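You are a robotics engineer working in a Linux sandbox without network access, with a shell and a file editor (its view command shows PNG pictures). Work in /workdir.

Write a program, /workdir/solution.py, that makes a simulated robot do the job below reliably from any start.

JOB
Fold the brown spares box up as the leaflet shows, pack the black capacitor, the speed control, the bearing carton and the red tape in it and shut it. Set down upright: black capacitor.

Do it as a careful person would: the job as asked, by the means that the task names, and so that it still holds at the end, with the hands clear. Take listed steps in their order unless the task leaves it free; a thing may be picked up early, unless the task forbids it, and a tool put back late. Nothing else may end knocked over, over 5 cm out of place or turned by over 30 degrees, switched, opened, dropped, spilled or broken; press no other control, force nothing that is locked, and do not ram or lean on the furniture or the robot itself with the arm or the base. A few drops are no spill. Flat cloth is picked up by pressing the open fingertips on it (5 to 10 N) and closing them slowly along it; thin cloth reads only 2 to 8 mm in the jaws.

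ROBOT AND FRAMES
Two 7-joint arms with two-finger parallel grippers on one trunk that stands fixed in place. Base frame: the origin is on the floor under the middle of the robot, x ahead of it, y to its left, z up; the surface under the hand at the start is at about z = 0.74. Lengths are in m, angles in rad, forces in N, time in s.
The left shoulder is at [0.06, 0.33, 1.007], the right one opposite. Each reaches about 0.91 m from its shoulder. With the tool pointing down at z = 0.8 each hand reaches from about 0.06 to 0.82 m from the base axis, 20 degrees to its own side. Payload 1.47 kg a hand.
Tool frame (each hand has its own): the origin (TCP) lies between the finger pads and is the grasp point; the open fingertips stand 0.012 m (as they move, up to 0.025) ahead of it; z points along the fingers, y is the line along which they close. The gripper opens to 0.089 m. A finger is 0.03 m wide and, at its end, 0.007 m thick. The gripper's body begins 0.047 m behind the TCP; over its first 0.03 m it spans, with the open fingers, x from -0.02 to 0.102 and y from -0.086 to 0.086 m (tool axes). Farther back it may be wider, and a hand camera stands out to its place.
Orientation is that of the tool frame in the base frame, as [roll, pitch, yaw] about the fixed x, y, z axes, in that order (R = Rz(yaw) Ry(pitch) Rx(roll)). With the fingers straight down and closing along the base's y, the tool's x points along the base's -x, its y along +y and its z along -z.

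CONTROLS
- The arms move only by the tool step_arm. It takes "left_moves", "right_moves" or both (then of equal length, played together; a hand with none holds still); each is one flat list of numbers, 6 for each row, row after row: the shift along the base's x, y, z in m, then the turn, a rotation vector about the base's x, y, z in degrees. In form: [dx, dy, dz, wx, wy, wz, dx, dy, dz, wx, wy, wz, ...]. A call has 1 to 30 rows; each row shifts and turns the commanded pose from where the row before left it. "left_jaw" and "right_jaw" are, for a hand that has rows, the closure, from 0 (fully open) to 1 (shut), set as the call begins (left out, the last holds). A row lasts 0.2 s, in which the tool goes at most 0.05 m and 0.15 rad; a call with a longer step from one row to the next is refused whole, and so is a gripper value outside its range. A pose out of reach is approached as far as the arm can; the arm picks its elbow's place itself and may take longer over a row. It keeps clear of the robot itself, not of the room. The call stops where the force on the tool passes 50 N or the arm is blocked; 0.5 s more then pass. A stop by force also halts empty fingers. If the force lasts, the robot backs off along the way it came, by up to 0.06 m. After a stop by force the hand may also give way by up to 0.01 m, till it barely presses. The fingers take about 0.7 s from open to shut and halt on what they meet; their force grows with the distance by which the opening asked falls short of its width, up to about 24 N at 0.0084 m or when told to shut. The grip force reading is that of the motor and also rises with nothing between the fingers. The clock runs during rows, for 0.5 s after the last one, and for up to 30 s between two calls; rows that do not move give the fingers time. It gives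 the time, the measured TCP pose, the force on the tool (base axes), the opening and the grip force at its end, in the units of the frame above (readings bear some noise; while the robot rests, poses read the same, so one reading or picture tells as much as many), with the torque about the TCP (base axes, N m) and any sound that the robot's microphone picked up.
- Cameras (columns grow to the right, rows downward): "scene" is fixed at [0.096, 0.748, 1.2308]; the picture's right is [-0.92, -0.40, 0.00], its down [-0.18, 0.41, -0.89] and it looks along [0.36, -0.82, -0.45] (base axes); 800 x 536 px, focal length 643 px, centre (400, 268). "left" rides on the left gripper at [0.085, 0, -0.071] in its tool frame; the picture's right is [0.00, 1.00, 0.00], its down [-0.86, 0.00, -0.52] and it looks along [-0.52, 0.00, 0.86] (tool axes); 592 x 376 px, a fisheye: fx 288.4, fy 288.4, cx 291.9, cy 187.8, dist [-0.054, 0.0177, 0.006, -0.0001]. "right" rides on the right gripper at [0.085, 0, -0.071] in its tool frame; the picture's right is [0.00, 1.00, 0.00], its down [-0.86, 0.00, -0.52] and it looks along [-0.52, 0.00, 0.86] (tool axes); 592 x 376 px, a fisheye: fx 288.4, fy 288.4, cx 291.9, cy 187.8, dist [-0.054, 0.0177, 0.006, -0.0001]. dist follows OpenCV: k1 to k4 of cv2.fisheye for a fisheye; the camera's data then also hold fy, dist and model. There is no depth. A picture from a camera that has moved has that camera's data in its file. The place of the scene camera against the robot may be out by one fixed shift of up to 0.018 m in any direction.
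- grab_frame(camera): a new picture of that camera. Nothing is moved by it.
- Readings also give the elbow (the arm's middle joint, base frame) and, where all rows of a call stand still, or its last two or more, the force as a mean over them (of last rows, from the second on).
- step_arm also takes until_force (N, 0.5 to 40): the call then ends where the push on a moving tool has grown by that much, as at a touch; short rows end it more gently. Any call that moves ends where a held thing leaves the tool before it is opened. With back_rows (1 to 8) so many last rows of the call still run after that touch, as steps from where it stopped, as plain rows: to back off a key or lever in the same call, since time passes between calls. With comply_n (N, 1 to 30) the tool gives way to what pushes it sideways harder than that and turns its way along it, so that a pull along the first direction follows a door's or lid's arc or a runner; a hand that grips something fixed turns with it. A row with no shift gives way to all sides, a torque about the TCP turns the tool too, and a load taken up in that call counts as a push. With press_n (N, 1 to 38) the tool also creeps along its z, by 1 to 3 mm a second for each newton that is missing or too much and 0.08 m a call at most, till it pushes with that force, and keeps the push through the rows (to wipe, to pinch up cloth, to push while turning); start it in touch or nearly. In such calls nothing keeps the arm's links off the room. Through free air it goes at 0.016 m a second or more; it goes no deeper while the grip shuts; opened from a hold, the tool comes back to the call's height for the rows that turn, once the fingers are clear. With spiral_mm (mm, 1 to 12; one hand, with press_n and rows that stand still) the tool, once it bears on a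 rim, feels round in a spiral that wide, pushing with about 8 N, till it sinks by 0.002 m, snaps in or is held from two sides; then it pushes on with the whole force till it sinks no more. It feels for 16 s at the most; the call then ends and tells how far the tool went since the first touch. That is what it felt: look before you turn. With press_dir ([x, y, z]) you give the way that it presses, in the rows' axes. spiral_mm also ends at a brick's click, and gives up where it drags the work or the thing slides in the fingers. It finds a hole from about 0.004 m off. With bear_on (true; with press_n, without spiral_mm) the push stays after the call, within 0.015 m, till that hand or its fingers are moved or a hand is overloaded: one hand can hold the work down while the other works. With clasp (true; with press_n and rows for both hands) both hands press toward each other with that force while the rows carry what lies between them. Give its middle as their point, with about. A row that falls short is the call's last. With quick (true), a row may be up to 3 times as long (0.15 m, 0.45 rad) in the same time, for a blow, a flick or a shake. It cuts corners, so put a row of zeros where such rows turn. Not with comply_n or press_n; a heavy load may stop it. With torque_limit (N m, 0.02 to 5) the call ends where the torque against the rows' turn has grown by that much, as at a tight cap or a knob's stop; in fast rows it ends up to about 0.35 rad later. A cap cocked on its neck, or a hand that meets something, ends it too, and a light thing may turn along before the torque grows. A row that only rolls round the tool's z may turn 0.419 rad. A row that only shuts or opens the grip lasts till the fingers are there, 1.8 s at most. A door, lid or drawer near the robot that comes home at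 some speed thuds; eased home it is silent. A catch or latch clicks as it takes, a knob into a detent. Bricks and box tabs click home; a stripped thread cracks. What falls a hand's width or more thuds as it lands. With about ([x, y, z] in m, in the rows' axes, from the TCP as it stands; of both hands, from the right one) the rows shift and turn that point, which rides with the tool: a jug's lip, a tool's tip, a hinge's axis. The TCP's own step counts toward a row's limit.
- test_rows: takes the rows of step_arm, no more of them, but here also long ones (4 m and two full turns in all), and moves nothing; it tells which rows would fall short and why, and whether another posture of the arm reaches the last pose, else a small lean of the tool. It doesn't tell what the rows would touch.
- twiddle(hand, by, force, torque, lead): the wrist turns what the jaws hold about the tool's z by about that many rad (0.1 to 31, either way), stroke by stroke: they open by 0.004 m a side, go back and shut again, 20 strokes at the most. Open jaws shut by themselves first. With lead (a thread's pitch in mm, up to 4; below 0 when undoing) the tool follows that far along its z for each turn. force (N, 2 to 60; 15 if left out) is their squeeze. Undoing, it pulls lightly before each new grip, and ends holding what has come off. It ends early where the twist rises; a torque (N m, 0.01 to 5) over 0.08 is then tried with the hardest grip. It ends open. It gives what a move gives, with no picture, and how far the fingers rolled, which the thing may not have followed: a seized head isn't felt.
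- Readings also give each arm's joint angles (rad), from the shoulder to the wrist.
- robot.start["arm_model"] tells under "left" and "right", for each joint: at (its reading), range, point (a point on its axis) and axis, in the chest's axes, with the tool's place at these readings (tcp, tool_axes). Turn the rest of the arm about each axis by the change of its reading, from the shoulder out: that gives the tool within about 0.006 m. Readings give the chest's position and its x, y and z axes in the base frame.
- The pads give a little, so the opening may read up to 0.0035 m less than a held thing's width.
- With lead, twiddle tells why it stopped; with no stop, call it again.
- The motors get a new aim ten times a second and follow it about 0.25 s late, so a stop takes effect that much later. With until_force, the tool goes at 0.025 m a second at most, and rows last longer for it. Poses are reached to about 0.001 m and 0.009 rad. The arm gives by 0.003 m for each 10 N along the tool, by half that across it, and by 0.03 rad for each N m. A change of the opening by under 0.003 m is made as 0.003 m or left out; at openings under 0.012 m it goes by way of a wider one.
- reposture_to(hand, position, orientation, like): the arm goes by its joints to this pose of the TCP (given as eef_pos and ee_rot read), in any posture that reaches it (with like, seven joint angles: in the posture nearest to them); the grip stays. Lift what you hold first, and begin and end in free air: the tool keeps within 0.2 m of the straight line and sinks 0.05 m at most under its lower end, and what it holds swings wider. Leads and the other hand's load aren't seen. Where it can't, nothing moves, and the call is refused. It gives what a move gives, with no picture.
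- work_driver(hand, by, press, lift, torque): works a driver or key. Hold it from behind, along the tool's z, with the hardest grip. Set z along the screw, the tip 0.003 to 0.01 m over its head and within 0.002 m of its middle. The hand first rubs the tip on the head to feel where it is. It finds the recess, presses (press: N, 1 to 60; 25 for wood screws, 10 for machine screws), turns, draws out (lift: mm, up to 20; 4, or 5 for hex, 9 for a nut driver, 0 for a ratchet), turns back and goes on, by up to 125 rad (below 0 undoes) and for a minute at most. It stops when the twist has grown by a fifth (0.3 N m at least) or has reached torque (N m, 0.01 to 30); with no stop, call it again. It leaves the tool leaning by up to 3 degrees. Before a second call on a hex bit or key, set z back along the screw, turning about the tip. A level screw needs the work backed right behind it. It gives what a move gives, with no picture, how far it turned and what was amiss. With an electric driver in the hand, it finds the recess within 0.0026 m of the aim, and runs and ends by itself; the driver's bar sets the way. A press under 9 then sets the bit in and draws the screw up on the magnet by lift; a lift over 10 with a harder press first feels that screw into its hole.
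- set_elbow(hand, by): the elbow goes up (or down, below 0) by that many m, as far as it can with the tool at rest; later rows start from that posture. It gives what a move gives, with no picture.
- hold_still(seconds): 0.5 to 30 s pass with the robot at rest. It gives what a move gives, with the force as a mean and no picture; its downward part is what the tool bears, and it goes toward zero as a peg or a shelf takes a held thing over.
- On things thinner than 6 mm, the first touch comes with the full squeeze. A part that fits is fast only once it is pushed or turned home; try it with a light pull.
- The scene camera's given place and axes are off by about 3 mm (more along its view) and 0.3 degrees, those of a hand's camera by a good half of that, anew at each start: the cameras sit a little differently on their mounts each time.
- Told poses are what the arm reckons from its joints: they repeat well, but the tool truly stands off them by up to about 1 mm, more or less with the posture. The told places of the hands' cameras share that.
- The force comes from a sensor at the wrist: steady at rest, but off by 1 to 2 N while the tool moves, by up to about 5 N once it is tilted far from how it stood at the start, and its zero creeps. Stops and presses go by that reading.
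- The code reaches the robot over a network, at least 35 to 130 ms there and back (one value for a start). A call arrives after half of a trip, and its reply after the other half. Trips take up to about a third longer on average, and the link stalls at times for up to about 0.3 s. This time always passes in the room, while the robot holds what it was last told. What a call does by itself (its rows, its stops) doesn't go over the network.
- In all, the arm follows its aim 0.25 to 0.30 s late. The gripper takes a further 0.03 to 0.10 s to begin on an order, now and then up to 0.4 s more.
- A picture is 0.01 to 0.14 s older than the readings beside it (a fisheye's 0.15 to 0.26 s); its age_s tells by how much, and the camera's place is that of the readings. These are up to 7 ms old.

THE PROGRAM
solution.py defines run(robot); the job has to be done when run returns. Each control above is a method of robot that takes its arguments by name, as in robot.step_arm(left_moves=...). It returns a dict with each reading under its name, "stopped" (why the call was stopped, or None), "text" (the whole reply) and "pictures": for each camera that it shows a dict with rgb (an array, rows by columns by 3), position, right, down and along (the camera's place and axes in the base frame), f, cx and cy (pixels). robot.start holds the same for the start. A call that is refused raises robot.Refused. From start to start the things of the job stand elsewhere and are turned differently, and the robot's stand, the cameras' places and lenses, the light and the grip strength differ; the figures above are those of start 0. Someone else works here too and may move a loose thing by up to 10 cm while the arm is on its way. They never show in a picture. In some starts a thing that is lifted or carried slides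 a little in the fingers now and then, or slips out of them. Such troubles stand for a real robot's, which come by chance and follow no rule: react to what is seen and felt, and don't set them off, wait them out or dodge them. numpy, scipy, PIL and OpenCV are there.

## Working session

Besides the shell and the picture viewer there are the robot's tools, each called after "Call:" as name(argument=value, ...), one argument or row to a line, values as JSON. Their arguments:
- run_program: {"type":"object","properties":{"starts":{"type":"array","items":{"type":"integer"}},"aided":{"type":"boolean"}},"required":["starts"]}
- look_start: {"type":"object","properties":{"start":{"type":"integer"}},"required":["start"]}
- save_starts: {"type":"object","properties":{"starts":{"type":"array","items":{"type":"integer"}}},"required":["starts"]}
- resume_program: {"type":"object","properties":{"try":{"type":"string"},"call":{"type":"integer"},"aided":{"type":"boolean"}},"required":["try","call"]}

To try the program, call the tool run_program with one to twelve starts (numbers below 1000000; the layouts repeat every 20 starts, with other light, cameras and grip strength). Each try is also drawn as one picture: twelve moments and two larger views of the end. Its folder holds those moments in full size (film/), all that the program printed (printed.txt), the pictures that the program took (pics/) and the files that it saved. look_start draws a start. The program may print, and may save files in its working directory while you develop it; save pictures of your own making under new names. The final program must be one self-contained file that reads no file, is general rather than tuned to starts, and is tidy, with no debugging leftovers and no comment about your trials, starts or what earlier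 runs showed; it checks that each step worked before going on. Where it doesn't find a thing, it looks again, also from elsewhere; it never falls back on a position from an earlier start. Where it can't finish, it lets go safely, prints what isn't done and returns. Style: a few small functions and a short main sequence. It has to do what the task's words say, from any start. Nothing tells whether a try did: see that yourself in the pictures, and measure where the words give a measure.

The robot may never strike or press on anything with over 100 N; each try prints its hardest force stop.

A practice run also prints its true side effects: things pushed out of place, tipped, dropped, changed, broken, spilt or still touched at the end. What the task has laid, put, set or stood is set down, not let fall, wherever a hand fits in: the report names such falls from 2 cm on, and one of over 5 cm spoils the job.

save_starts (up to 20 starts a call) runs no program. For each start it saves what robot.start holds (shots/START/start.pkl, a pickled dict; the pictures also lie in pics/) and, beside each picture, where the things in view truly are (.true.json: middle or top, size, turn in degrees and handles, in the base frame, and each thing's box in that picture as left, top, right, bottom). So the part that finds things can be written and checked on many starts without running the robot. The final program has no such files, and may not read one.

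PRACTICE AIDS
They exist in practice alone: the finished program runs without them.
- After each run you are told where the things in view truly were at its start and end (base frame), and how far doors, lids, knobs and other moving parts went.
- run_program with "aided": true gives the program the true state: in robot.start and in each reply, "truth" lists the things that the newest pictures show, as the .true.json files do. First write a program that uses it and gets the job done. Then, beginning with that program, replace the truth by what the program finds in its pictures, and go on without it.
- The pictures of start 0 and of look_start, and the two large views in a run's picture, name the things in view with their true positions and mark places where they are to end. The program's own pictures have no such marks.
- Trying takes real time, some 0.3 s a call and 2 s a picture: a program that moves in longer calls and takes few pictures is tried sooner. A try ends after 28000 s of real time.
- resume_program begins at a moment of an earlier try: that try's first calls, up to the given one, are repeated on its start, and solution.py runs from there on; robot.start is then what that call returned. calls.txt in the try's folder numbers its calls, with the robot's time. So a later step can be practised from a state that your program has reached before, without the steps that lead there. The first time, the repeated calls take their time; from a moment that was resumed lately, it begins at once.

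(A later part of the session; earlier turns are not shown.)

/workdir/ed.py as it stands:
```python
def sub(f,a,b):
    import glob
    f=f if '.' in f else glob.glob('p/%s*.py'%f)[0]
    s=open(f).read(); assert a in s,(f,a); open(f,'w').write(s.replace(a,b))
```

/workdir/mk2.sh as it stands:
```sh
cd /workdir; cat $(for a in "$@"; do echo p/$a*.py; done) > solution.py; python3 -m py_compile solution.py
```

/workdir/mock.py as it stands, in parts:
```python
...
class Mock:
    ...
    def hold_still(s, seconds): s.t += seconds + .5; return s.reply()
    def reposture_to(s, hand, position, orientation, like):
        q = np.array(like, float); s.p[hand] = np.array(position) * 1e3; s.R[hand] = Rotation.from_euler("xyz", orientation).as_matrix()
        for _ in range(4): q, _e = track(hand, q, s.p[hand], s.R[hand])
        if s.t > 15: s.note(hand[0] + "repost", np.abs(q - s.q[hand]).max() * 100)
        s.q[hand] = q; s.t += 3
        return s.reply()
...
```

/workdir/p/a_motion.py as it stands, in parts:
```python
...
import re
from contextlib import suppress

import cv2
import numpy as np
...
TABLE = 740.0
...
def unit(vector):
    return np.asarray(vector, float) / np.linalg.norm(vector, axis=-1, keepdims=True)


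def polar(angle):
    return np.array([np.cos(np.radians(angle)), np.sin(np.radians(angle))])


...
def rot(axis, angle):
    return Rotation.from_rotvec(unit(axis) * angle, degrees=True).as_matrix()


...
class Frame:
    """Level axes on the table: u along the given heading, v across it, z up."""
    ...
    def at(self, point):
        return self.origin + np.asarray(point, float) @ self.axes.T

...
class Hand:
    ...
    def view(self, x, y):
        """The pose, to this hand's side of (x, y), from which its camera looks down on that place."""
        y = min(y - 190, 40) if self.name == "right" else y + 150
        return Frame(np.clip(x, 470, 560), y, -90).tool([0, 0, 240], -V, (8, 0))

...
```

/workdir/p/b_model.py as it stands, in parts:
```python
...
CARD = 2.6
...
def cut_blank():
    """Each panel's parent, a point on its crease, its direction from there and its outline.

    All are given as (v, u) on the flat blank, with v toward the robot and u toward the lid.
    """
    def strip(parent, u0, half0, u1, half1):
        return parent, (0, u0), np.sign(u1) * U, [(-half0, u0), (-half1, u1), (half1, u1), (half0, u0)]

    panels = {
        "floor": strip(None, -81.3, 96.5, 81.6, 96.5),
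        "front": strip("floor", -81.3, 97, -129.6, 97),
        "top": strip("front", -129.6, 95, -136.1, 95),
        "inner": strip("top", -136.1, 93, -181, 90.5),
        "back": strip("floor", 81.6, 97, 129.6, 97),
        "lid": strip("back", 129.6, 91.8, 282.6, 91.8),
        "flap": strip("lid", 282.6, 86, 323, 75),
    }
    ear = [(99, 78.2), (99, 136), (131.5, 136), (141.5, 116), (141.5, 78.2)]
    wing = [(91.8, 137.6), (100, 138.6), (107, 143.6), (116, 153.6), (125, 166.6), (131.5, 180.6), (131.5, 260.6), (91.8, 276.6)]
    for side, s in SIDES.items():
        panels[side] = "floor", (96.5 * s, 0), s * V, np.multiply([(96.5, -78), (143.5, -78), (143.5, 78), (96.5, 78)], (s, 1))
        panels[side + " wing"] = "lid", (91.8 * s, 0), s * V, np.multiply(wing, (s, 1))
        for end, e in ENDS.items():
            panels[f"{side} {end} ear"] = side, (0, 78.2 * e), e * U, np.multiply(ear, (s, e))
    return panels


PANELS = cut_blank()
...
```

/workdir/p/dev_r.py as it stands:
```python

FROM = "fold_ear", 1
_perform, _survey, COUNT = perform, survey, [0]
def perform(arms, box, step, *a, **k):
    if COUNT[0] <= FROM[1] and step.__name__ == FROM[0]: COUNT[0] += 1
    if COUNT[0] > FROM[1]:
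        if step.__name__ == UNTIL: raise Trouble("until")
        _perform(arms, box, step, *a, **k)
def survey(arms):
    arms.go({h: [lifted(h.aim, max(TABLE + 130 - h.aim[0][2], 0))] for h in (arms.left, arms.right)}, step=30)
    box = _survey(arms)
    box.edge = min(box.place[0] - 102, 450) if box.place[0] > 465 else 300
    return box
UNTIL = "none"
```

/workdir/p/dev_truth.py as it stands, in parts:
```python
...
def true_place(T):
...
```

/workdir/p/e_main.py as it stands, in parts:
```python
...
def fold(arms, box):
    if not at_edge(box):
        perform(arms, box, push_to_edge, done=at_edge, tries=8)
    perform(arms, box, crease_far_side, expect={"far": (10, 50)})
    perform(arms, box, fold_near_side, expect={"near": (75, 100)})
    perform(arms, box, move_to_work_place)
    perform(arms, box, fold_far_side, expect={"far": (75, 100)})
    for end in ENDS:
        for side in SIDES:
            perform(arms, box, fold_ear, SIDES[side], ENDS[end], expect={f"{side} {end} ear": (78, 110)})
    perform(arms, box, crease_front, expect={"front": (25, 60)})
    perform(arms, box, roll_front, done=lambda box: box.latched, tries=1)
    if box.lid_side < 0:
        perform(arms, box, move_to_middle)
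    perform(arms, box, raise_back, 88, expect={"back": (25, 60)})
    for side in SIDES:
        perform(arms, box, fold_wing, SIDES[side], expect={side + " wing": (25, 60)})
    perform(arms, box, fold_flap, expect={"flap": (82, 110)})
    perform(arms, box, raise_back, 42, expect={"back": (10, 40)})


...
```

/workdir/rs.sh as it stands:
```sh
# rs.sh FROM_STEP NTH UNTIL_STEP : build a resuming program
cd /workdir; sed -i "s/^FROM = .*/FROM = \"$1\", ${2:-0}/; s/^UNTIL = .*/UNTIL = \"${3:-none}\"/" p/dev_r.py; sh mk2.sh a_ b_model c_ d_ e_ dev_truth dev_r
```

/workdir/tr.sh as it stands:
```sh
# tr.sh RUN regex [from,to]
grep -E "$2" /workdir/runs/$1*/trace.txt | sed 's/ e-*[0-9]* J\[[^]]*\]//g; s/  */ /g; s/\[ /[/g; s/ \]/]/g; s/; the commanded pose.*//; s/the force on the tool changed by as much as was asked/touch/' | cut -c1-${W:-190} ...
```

```bash
cd /workdir; sh rs.sh roll_front 0 none; grep grab runs/052_start6/calls.txt | tail -5
```

```text
120 271.8 s grab_frame
134 302.1 s grab_frame
135 302.2 s grab_frame
164 360.2 s grab_frame
165 360.3 s grab_frame
```

Call:
resume_program(
  try="052_start6",
  call=135,
  aided=true,
)

```text
start 6: the program ran to its end; ended at 547 s after 144 calls; force stops 0; side effects: none; picture: runs/053_start6/film.png
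truly, at the start (base frame, m): brown spares box middle [0.601, 0.2, 0.741], turned -156.0 degrees; black capacitor middle [0.569, -0.375, 0.768], turned -13.0 degrees; brown spares box inside top [0.601, 0.198, 0.743], turned -156.0 degrees; speed control middle [0.681, -0.302, 0.77], turned -24.0 degrees; bearing carton middle [0.602, -0.275, 0.764], turned -10.0 degrees; red tape middle [0.65, -0.398, 0.761], turned -18.0 degrees; spares board middle [0.626, -0.336, 0.746], turned -18.0 degrees; brown spares box right side middle [0.491, 0.15, 0.741], turned to 0.0 degrees (shut 90.0, open 0.0); brown spares box right back ear middle [0.534, 0.055, 0.741], turned to 0.0 degrees (shut 90.0, open 0.0); brown spares box right front ear middle [0.447, 0.248, 0.741], turned to -0.0 degrees (shut 90.0, open 0.0); brown spares box back wall middle [0.644, 0.103, 0.741], turned to -0.0 degrees (shut 90.0, open 0.0); brown spares box right lid wing middle [0.586, -0.036, 0.741], turned to 0.0 degrees (shut 90.0, open 0.0); brown spares box lid middle [0.685, 0.012, 0.741], turned to 0.0 degrees (shut 90.0, open 0.0); brown spares box front wall middle [0.557, 0.296, 0.741], turned to -0.0 degrees (shut 90.0, open 0.0); brown spares box wall top middle [0.546, 0.321, 0.741], turned to -0.0 degrees (shut 90.0, open 0.0); brown spares box inner wall middle [0.535, 0.346, 0.741], turned to 0.0 degrees (shut 90.0, open 0.0)
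truly, at the end (base frame, m): brown spares box middle [0.536, 0.161, 0.741], turned -178.0 degrees; black capacitor middle [0.569, -0.375, 0.768], turned -13.0 degrees; brown spares box inside top [0.536, 0.159, 0.743], turned -178.0 degrees; speed control middle [0.681, -0.302, 0.77], turned -24.0 degrees; bearing carton middle [0.602, -0.275, 0.764], turned -10.0 degrees; red tape middle [0.65, -0.398, 0.761], turned -18.0 degrees; brown spares box wall top middle [0.533, 0.239, 0.79], turned to 84.4 degrees (shut 90.0, open 0.0); brown spares box lid flap middle [0.547, -0.113, 0.792], turned to 98.8 degrees (shut 90.0, open 0.0); brown spares box lid middle [0.544, -0.044, 0.761], turned to -0.8 degrees (shut 90.0, open 0.0); brown spares box front wall middle [0.533, 0.243, 0.766], turned to 89.4 degrees (shut 90.0, open 0.0); brown spares box inner wall middle [0.533, 0.236, 0.767], turned to 94.7 degrees (shut 90.0, open 0.0); brown spares box right lid wing middle [0.437, -0.049, 0.772], turned to 35.3 degrees (shut 90.0, open 0.0); brown spares box left front ear middle [0.601, 0.242, 0.766], turned to 89.6 degrees (shut 90.0, open 0.0); brown spares box left lid wing middle [0.651, -0.041, 0.772], turned to 35.4 degrees (shut 90.0, open 0.0); brown spares box right back ear middle [0.469, 0.081, 0.766], turned to 91.4 degrees (shut 90.0, open 0.0); brown spares box back wall middle [0.54, 0.056, 0.746], turned to 9.6 degrees (shut 90.0, open 0.0)
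truly, parts that move: brown spares box right side turns from 90 (shut) to 0 (open) degrees: 0 at the start, 0 to 137.4 on the way, 88.9 at the end; brown spares box right back ear turns from 90 (shut) to 0 (open) degrees: 0 at the start, -5.9 to 172 on the way, 91.4 at the end; brown spares box right front ear turns from 90 (shut) to 0 (open) degrees: -0 at the start, -5.9 to 172 on the way, 89.6 at the end; brown spares box back wall turns from 90 (shut) to 0 (open) degrees: -0 at the start, -0.5 to 32.6 on the way, 9.6 at the end; brown spares box right lid wing turns from 90 (shut) to 0 (open) degrees: 0 at the start, 0 to 75.5 on the way, 35.3 at the end; brown spares box lid turns from 90 (shut) to 0 (open) degrees: 0 at the start, -1.4 to 13.6 on the way, -0.8 at the end; brown spares box front wall turns from 90 (shut) to 0 (open) degrees: -0 at the start, -0 to 90.5 on the way, 89.4 at the end; brown spares box wall top turns from 90 (shut) to 0 (open) degrees: -0 at the start, -0.1 to 97.6 on the way, 84.4 at the end
J [-0.1 -0.1  0.1  2.1  0.   1.   0. ] [ 0.3  0.2  0.3  1.7 -0.1  1.1  0.7]
306 first 538,159,-88 front39 nfe94 nbe92 ffe95 fbe95
edge 385 work [487.  207.8]
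357 oll_front 538,161,-88 front89 top83 inner96 nfe90 ffe90
390 aise_back 538,161,-88 back31
413 fold_wing 538,161,-88 nw36
435 fold_wing 538,162,-88 fw36
461 fold_flap 538,162,-88 flap99
491 aise_back 538,162,-88 back10
517 aise_back 536,161,-88
546 aise_back 536,161,-88
FAIL Trouble('could not raise back') perform:880 perform:733
```

```bash
cd /workdir; W=150 sh tr.sh 053 'roll_front' 7,26; grep -c "out of reach" runs/053*/trace.txt
```

```text
321 roll_front:498 l [535.8 246.1 92.8] F[0. 1.2 0.] g0.0 (r F[0 0 17]) FW87 IW4 WT4
324 roll_front:498 l [538.5 209.8 47.8] F[-0.9 -1.5 8.1] g0.0 (r F[1 0 17]) FW89 IW12 LFE105 LS90 RFE106 RS90 WT86
331 roll_front:498 l [534.6 293.2 68.8] F[0.3 -0.5 0.7] g0.0 (r F[0 -1 18]) FW49 IW2 LFE95 LS83 RFE94 RS82 WT50
333 roll_front:499 l [533.8 311.7 85.7] F[0.4 -0.4 0.4] g40.2 (r F[0 0 18]) 
334 roll_front:499 l [533.8 313.6 46.6] F[0.6 -0.6 0.5] g40.2 (r F[0 0 18]) 
337 roll_front:500 l [535.7 235.2 56.1] F[-0.7 0.4 1.5] g40.2 (r F[0 -1 18]) FW84 WT61
339 roll_front:501 l [537.6 220.9 36.] F[-9.3 -2.6 22.1] g46.0 (r F[1 0 16]) FW90 IW17 LFE101 LS92 RFE102 RS92 WT89
340 roll_front:502 l [537.6 230.1 25.2] F[-0.2 0.1 3.6] g25.0 (r F[0 -1 18]) IW49 LFE91 LS90 RFE92 RS90 WT98
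342 roll_front:503 l [538.3 229.9 15.6] F[0.9 0.4 -0.9] g25.7 stopped in row 3 (left hand): the held thing left the tool
343 roll_front:503 l [538. 230.2 11.2] F[0.5 0. -0.6] g25.4 r [539.8 119.9 6.3] F[-0.3 -0.9 2.9] g0.0 stopped in row 2 (left hand): the held thing lef
344 roll_front:503 l [538. 230.4 10.3] F[0.6 -0.6 5.5] g25.4 r [539.4 119.8 4.6] F[-0.8 -0.3 19.3] g0.0 LFE90 RFE90
346 roll_front:504 l [538.1 234. 10.7] F[3.2 -9.1 3.4] g18.7 (r F[0 1 19]) IW87 WT80
349 roll_front:507 l [537.1 240. 10.1] F[-1.9 -2.9 8.] g9.7 (r F[0 3 18]) IW108 LS88 RS88 WT72 box538,161,1,-178,0
350 roll_front:509 l [536.1 238.3 8.] F[0.2 0.1 -0.4] g29.6 (r F[0 2 18]) IW102 WT77
351 roll_front:510 l [535.9 238.2 61.8] F[0.4 0.3 -0.2] g29.6 (r F[1 3 18]) 
352 roll_front:511 l [536. 238.3 61.3] F[0. 0.5 -0.6] g0.0 (r F[0 2 18]) 
354 roll_front:512 l [535.9 238.2 51.3] F[-1. 0.9 1.2] g0.0 heard: click, click stopped in row 6 (left hand): touch
0
```

```bash
cd /workdir; python3 - <<'E'
from ed import sub
sub('e_','"back": (10, 40)','"back": (7, 40)')
open('ds.py','w').write('''import pickle,glob,cv2,numpy as np
def load(f):
    d=pickle.load(open(f,'rb')); d['file']=f
    for p in d['pics']: p['rgb']=cv2.imdecode(p['rgb'],1)
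    return d
def looks(run): return [load(f) for f in sorted(glob.glob('runs/%s*/look*.pkl'%run))]
def sheet(ims,n,f='v/a.png',scale=1):
    ims=list(ims); h,w=ims[0].shape[:2]; ims=[cv2.resize(i,(int(w*scale),int(h*scale)),interpolation=cv2.INTER_AREA) for i in ims]
    while len(ims)%n: ims.append(ims[0]*0)
    cv2.imwrite(f,np.vstack([np.hstack(ims[i:i+n]) for i in range(0,len(ims),n)])[:,:,::-1])
''')
import ds
L=ds.looks('052_start12')
print([(i,d['tag']) for i,d in enumerate(L)])
ds.sheet([p['rgb'] for i in (1,8,16,30) for p in L[i]['pics']],2)
E
```

```text
[(0, 'survey'), (1, 'first'), (2, 'push_to_edge'), (3, 'crease_far_side'), (4, 'fold_near_side'), (5, 'move_to_work_place'), (6, 'fold_far_side'), (7, 'fold_ear'), (8, 'fold_ear'), (9, 'fold_ear'), (10, 'fold_ear'), (11, 'crease_front'), (12, 'roll_front'), (13, 'raise_back'), (14, 'fold_wing'), (15, 'fold_wing'), (16, 'fold_flap'), (17, 'raise_back'), (18, 'board'), (19, 'close speed control'), (20, 'pack'), (21, 'board'), (22, 'close red tape'), (23, 'pack'), (24, 'board'), (25, 'close bearing carton'), (26, 'pack'), (27, 'board'), (28, 'close black capacitor'), (29, 'pack'), (30, 'crease_lid'), (31, 'move_to_middle'), (32, 'tuck_wings'), (33, 'press_lid_shut')]
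```

View /workdir/v/a.png

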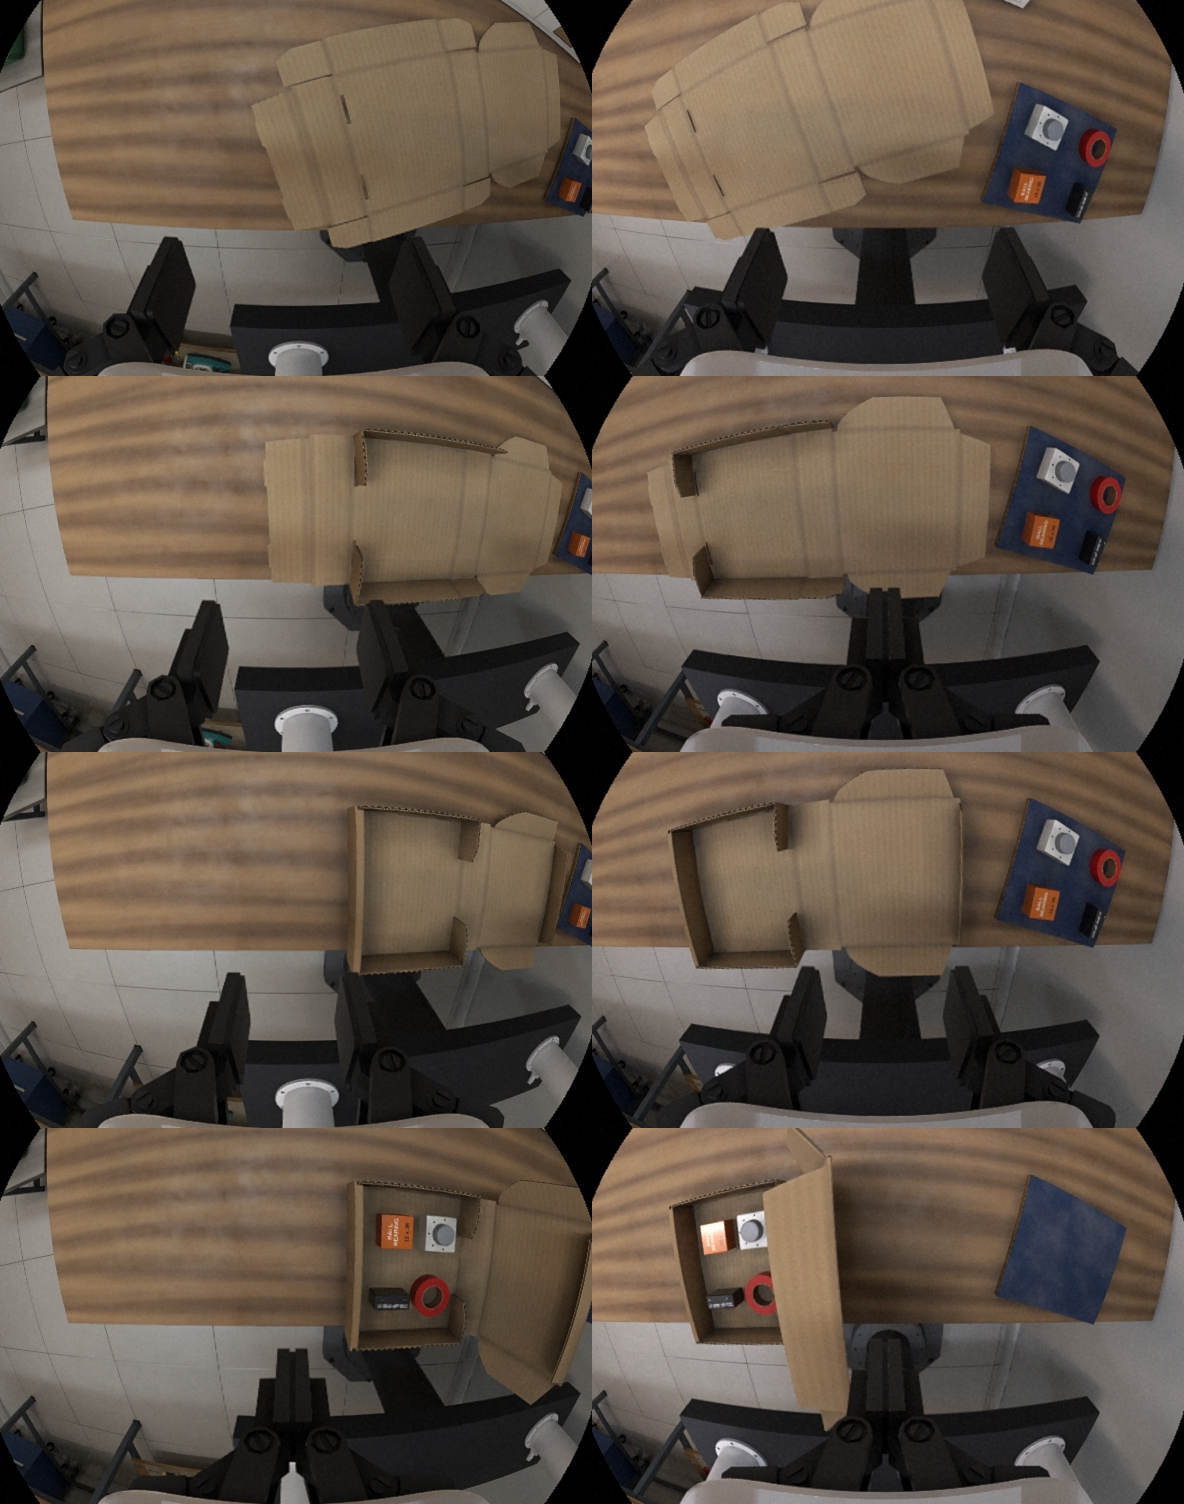

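```bash
cd /workdir; cat > p/b_sight.py <<'E'


# ---------------------------------------------------------------- fitting outlines to pictures

def edge_filter(angle):
    """Answers to a sharp edge that runs at this angle, but hardly to soft shading or wood grain."""
    row, column = np.mgrid[-6:7, -6:7]
    along, across = (np.dstack([column, row]) @ polar(angle + turn) for turn in (0, 90))
    sharp, soft = (across * np.exp(-(across / width) ** 2 / 2 - along ** 2 / 12) for width in (0.9, 2.2))
    return sharp / (sharp * across).sum() - soft / (soft * across).sum()


class Picture:
    """A hand camera's picture. The mount is the camera's shift and turn from where it is said to be."""

    def __init__(self, data, mount, gap):
        self.data, self.mount, self.rgb = data, mount, data["rgb"].astype(np.float32)
        self.focus, self.centre = np.array([data["f"], data["fy"]]), np.array([data["cx"], data["cy"]]) - 0.5
        self.offsets = np.dstack(np.indices(self.rgb.shape[:2])[::-1]) - self.centre
        aside, below = np.abs(self.offsets[..., 0]), self.offsets[..., 1]
        fingers = (below > 50) | ((below > 16) & (np.abs(aside - 1.2 * gap - 8) < 22))
        self.clear = ~fingers & (np.hypot(aside, below) < 300)

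    @cached_property
    def edges(self):
        """How clearly, from 0 to 1, an edge runs through each pixel in each of eight directions."""
        shades = np.log(self.rgb + 30)
        edges = np.array([np.linalg.norm(cv2.filter2D(shades, -1, edge_filter(22.5 * k)), axis=2) for k in range(8)])
        return edges ** 2 / (edges ** 2 + (3 * np.median(edges[:, self.clear])) ** 2)

    @property
    def camera(self):
        axes = np.c_[self.data["right"], self.data["down"], self.data["along"]]
        return (np.multiply(self.data["position"], 1e3) + axes @ self.mount[:3],
                axes @ cv2.Rodrigues(np.radians(self.mount[3:]))[0])

    def bend(self, angle):
        return angle * np.polyval([*self.data["dist"][::-1], 1], angle * angle)

    def project(self, points):
        eye, axes = self.camera
        local = (points - eye) @ axes
        radius = np.hypot(local[..., :1], local[..., 1:2]) + 1e-9
        return self.centre + self.focus * local[..., :2] * self.bend(np.arctan2(radius, local[..., 2:])) / radius

    def on_plane(self, height):
        """Where each pixel's ray meets the level plane so high over the table."""
        eye, axes = self.camera
        flat, angles = self.offsets / self.focus + 1e-9, np.linspace(0, 1.5, 300)
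        angle = np.interp(np.linalg.norm(flat, axis=2, keepdims=True), self.bend(angles), angles)
        rays = np.dstack([unit(flat) * np.sin(angle), np.cos(angle)]) @ axes.T
        return eye + rays * (TABLE + height - eye[2]) / np.minimum(rays[..., 2:], -0.05)

    def trace(self, points, tangents, weights):
        """The pixels of points on an outline, its direction there, and their weights if they are in view."""
        pixels = self.project(points)
        runs = self.project(points + tangents) - pixels
        return pixels, np.arctan2(runs[..., 1], runs[..., 0]), weights * self.read(self.clear[None], pixels, 0)

    @staticmethod
    def read(maps, pixels, directions):
        count, rows, columns = maps.shape
        column, row = np.moveaxis(np.rint(pixels).astype(int), -1, 0)
        inside = (column > 2) & (column < columns - 3) & (row > 2) & (row < rows - 3)
        return maps[np.rint(directions * count / np.pi).astype(int) % count, row * inside, column * inside] * inside


class Fit:
    """Fits a shape to pictures.

    The shape turns its values (x, y, heading, ...) and a camera's place into points along its
    edges, their tangents and their weights, which are zero where they are hidden.
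    """

    def __init__(self, shape, pictures):
        self.shape, self.pictures = shape, pictures

    def traces(self, values):
        return [picture.trace(*self.shape(values, picture.camera[0])) for picture in self.pictures]

    def tally(self, values):
        """How much of the outline is seen, and how much of it should be."""
        return np.sum([(picture.read(picture.edges, pixels, directions) @ weights, weights.sum())
                       for picture, (pixels, directions, weights) in zip(self.pictures, self.traces(values))], axis=0)

    def score(self, values):
        return self.tally(values) @ (1, -0.4)

    def share(self, values):
        seen, due = self.tally(values)
        return seen / (due + 5)

    def slide(self, values, span, turns, step):
        """The best of the shape's places within a span and at some turns from where it is."""
        shifts = np.mgrid[-span:span + 1:step, -span:span + 1:step, :1].reshape(3, -1).T
        pivot, scores = np.r_[values[:2], 0], np.zeros((len(turns), len(shifts)))
        for picture in self.pictures:
            slack = cv2.getStructuringElement(cv2.MORPH_ELLIPSE, (step | 1, step | 1))
            maps = np.array([cv2.dilate(edges, slack) for edges in picture.edges])
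            outline = self.shape(values, picture.camera[0])
            points, tangents, weights = (part[outline[2] > 0][::1 + len(part) // 250] for part in outline)
            for k, turn in enumerate(turns):
                moved = (points - pivot) @ rot(Z, -turn) + pivot + shifts[:, None]
                pixels, directions, counts = picture.trace(moved, tangents @ rot(Z, -turn), weights)
                scores[k] += ((picture.read(maps, pixels, directions) - 0.4) * counts).sum(1)
        k, shift = np.unravel_index(scores.argmax(), scores.shape)
        return np.r_[values[:3] + shifts[shift] + turns[k] * Z, values[3:]]

    def scan(self, values, index, choices):
        return max((np.r_[values[:index], choice, values[index + 1:]] for choice in choices), key=self.score)

    def refine(self, values, spreads):
        """Draw the outline onto the nearest edges. The spreads say how far each value may be out."""
        moved = np.zeros(len(values))
        for span in (5, 4, 3, 2.5, 2.5):
            nudged = [self.traces(values + (moved + nudge) * spreads) for nudge in 0.01 * np.eye(len(values))]
            slopes, misses = [np.eye(len(values))], [-moved]
            for k, (pixels, directions, weights) in enumerate(self.traces(values + moved * spreads)):
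                normals, offsets = np.c_[-np.sin(directions), np.cos(directions)], np.linspace(-span, span, 21)
                probes = pixels[:, None] + offsets[:, None] * normals[:, None]
                found = Picture.read(self.pictures[k].edges, probes, directions[:, None])
                power = (found / (1.001 - found) * np.exp(-(offsets / span) ** 2)) ** 2 + 1e-9
                miss = (((np.rint(probes) - pixels[:, None]) * normals[:, None]).sum(2) * power).sum(1) / power.sum(1)
                trust = 0.5 * np.sqrt(weights / (1 + (2 * miss / span) ** 2)) * found.max(1) ** 2
                slope = np.array([((other[k][0] - pixels) * normals).sum(1) / 0.01 for other in nudged]).T
                slopes.append(slope * trust[:, None])
                misses.append(miss * trust)
            moved += np.linalg.lstsq(np.vstack(slopes), np.hstack(misses), rcond=None)[0]
        return values + moved * spreads


def along_outline(corners, spacing):
    """Points along a closed outline and the tangents there."""
    points, tangents = [], []
    for start, end in zip(corners, np.roll(corners, -1, axis=0)):
        count = int(np.linalg.norm(end - start) / spacing + 0.5)
        points += [start + (end - start) * (k + 0.5) / count for k in range(count)]
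        tangents += [unit(end - start)] * count
    return np.array(points), np.array(tangents)


class BoxShape:
    """The box's edges. Its values are x, y, heading and the angle of each panel."""

    def __init__(self):
        outlines = [np.c_[outline, np.zeros(len(outline))] for *_, outline in PANELS.values()]
        self.bounds = np.array([(outline.min(0), outline.max(0)) for outline in outlines])
        slots = [np.array([(34.5 * s, -77, 0), (70.5 * s, -77, 0), (70.5 * s, -72, 0), (34.5 * s, -72, 0)]) for s in (-1, 1)]
        parts = [along_outline(outline, 7) for outline in outlines + slots]
        self.points, self.tangents = (np.vstack(column) for column in zip(*parts))
        self.owners = np.hstack([[k * (k < len(PANELS))] * len(part[0]) for k, part in enumerate(parts)])
        self.creases = np.full(len(self.points), -1)
        for k, (parent, pivot, outward, _) in enumerate(PANELS.values()):
            within = ((self.points > self.bounds[k, 0] - 0.1) & (self.points < self.bounds[k, 1] + 0.1)).all(1)
            self.creases[within & (np.abs((self.points[:, :2] - pivot) @ outward) < 0.1) & bool(parent)] = k

    def __call__(self, values, eye):
        frame = Frame(*values[:3], mirrored=polar(values[2])[1] > 0)
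        poses = {None: (frame.at(CARD / 2 * Z), frame.axes)}
        for (name, (parent, pivot, outward, _)), angle in zip(PANELS.items(), values[3:]):
            (origin, axes), pivot = poses[parent], np.r_[pivot, 0]
            turn = cv2.Rodrigues(np.radians(angle) * np.array([outward[1], -outward[0], 0]))[0]
            poses[name] = origin + axes @ (pivot - turn @ pivot), axes @ turn
        origins, axes = (np.array(column)[1:] for column in zip(*poses.values()))
        eyes = (eye - origins)[:, None] @ axes
        facing = self.points + np.tanh(eyes[self.owners, :, 2] / 40) * CARD / 2 * Z
        points = origins[self.owners] + (axes[self.owners] @ facing[..., None])[..., 0]
        tangents = (axes[self.owners] @ self.tangents[..., None])[..., 0]
        local = (points - origins[:, None]) @ axes
        behind = local[..., 2] * np.sign(eyes[..., 2]) < -1.5
        crossing = (local + (eyes - local) * local[..., 2:] / (local[..., 2:] - eyes[..., 2:] + 1e-9))[..., :2]
        hidden = (behind & ((crossing > self.bounds[:, :1, :2]) & (crossing < self.bounds[:, 1:, :2])).all(2)).any(0)
        weights = np.r_[np.clip(values[3:] / 60 - 0.3, 0, 0.4), 1][self.creases] * ~hidden
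        return points, tangents, weights * np.linalg.norm(np.cross(tangents, unit(points - eye)), axis=1)
E
python3 - <<'E'
from ed import sub
sub('a_','from contextlib import suppress\n','from contextlib import suppress\nfrom functools import cached_property\n')
sub('b_model','[(96.5, -78), (143.5, -78), (143.5, 78), (96.5, 78)]','[(96.5, -78.2), (143.5, -78.2), (143.5, 78.2), (96.5, 78.2)]')
open('vt.py','w').write('''import numpy as np, cv2, ds, sys, time, glob
np.set_printoptions(suppress=True, precision=1, linewidth=200)
src="".join(open(f).read() for n in ("a_motion","b_model","b_sight","b_t") for f in glob.glob("p/%s*.py"%n))
exec(compile(src,"sol","exec"))
d=open("p/dev_truth.py").read(); exec(d[d.index("def true_place"):d.index("def survey")] if "def survey" in d else d[d.index("def true_place"):d.index("# end of helpers")])
def pics(d,mounts=None):
    return [Picture(p,(mounts or {}).get(p["cam"],np.zeros(6)),d["open"][p["cam"]=="right"]) for p in d["pics"] if p["cam"]!="scene"]
def draw(fit,values,k=2):
    out=[]
    for p,(px,dr,w) in zip(fit.pictures,fit.traces(values)):
        im=cv2.resize(p.data["rgb"][:260],None,fx=k,fy=k,interpolation=cv2.INTER_CUBIC)
        e=p.read(p.edges,px,dr)
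        for q,ww,ee in zip(px,w,e):
            if ww>0: cv2.circle(im,tuple(np.rint(((q+.5)*k-.5)*8).astype(int)),8,(0,255,0) if ee>.5 else (255,0,255),-1,cv2.LINE_AA,3)
        out.append(im)
    return out
''')
E
cat > /tmp/t.py <<'E'
exec(open('vt.py').read())
L=ds.looks('052_start12'); sh=BoxShape()
d=L[1]; P=pics(d); fit=Fit(sh,P); t=time.time()
[p.edges for p in P]; print('edges',time.time()-t)
c=[]
for yaw in (-90,90):
    v=fit.slide(np.r_[500,230,yaw,np.zeros(15)],200,range(-48,49,3),8); print(v[:3],time.time()-t)
    v=fit.slide(v,8,np.arange(-3,3.1,.75),2); v=fit.refine(v,np.r_[5,5,2,np.zeros(15)]); print(v[:3],fit.share(v),time.time()-t); c.append(v)
print(true_place(d['truth']))
ims=draw(fit,c[0])
e=[cv2.resize(np.repeat((p.edges.max(0)*255*(.5+.5*p.clear)).astype(np.uint8)[:260,:,None],3,2),None,fx=2,fy=2) for p in P]
ds.sheet(ims+e[:1],1)
E
python3 -c "exec(open('/tmp/t.py').read())"
```

```text
edges 0.6351346969604492
[524. 190. -72.] 3.473446846008301
[524.9 193.1 -72.6] 0.8326609270993852 3.8805222511291504
[564.  62. 108.] 6.781623601913452
[569.5  59.3 110.2] 0.46483704566243633 7.490251302719116
[525.9 193.  -73. ]
```

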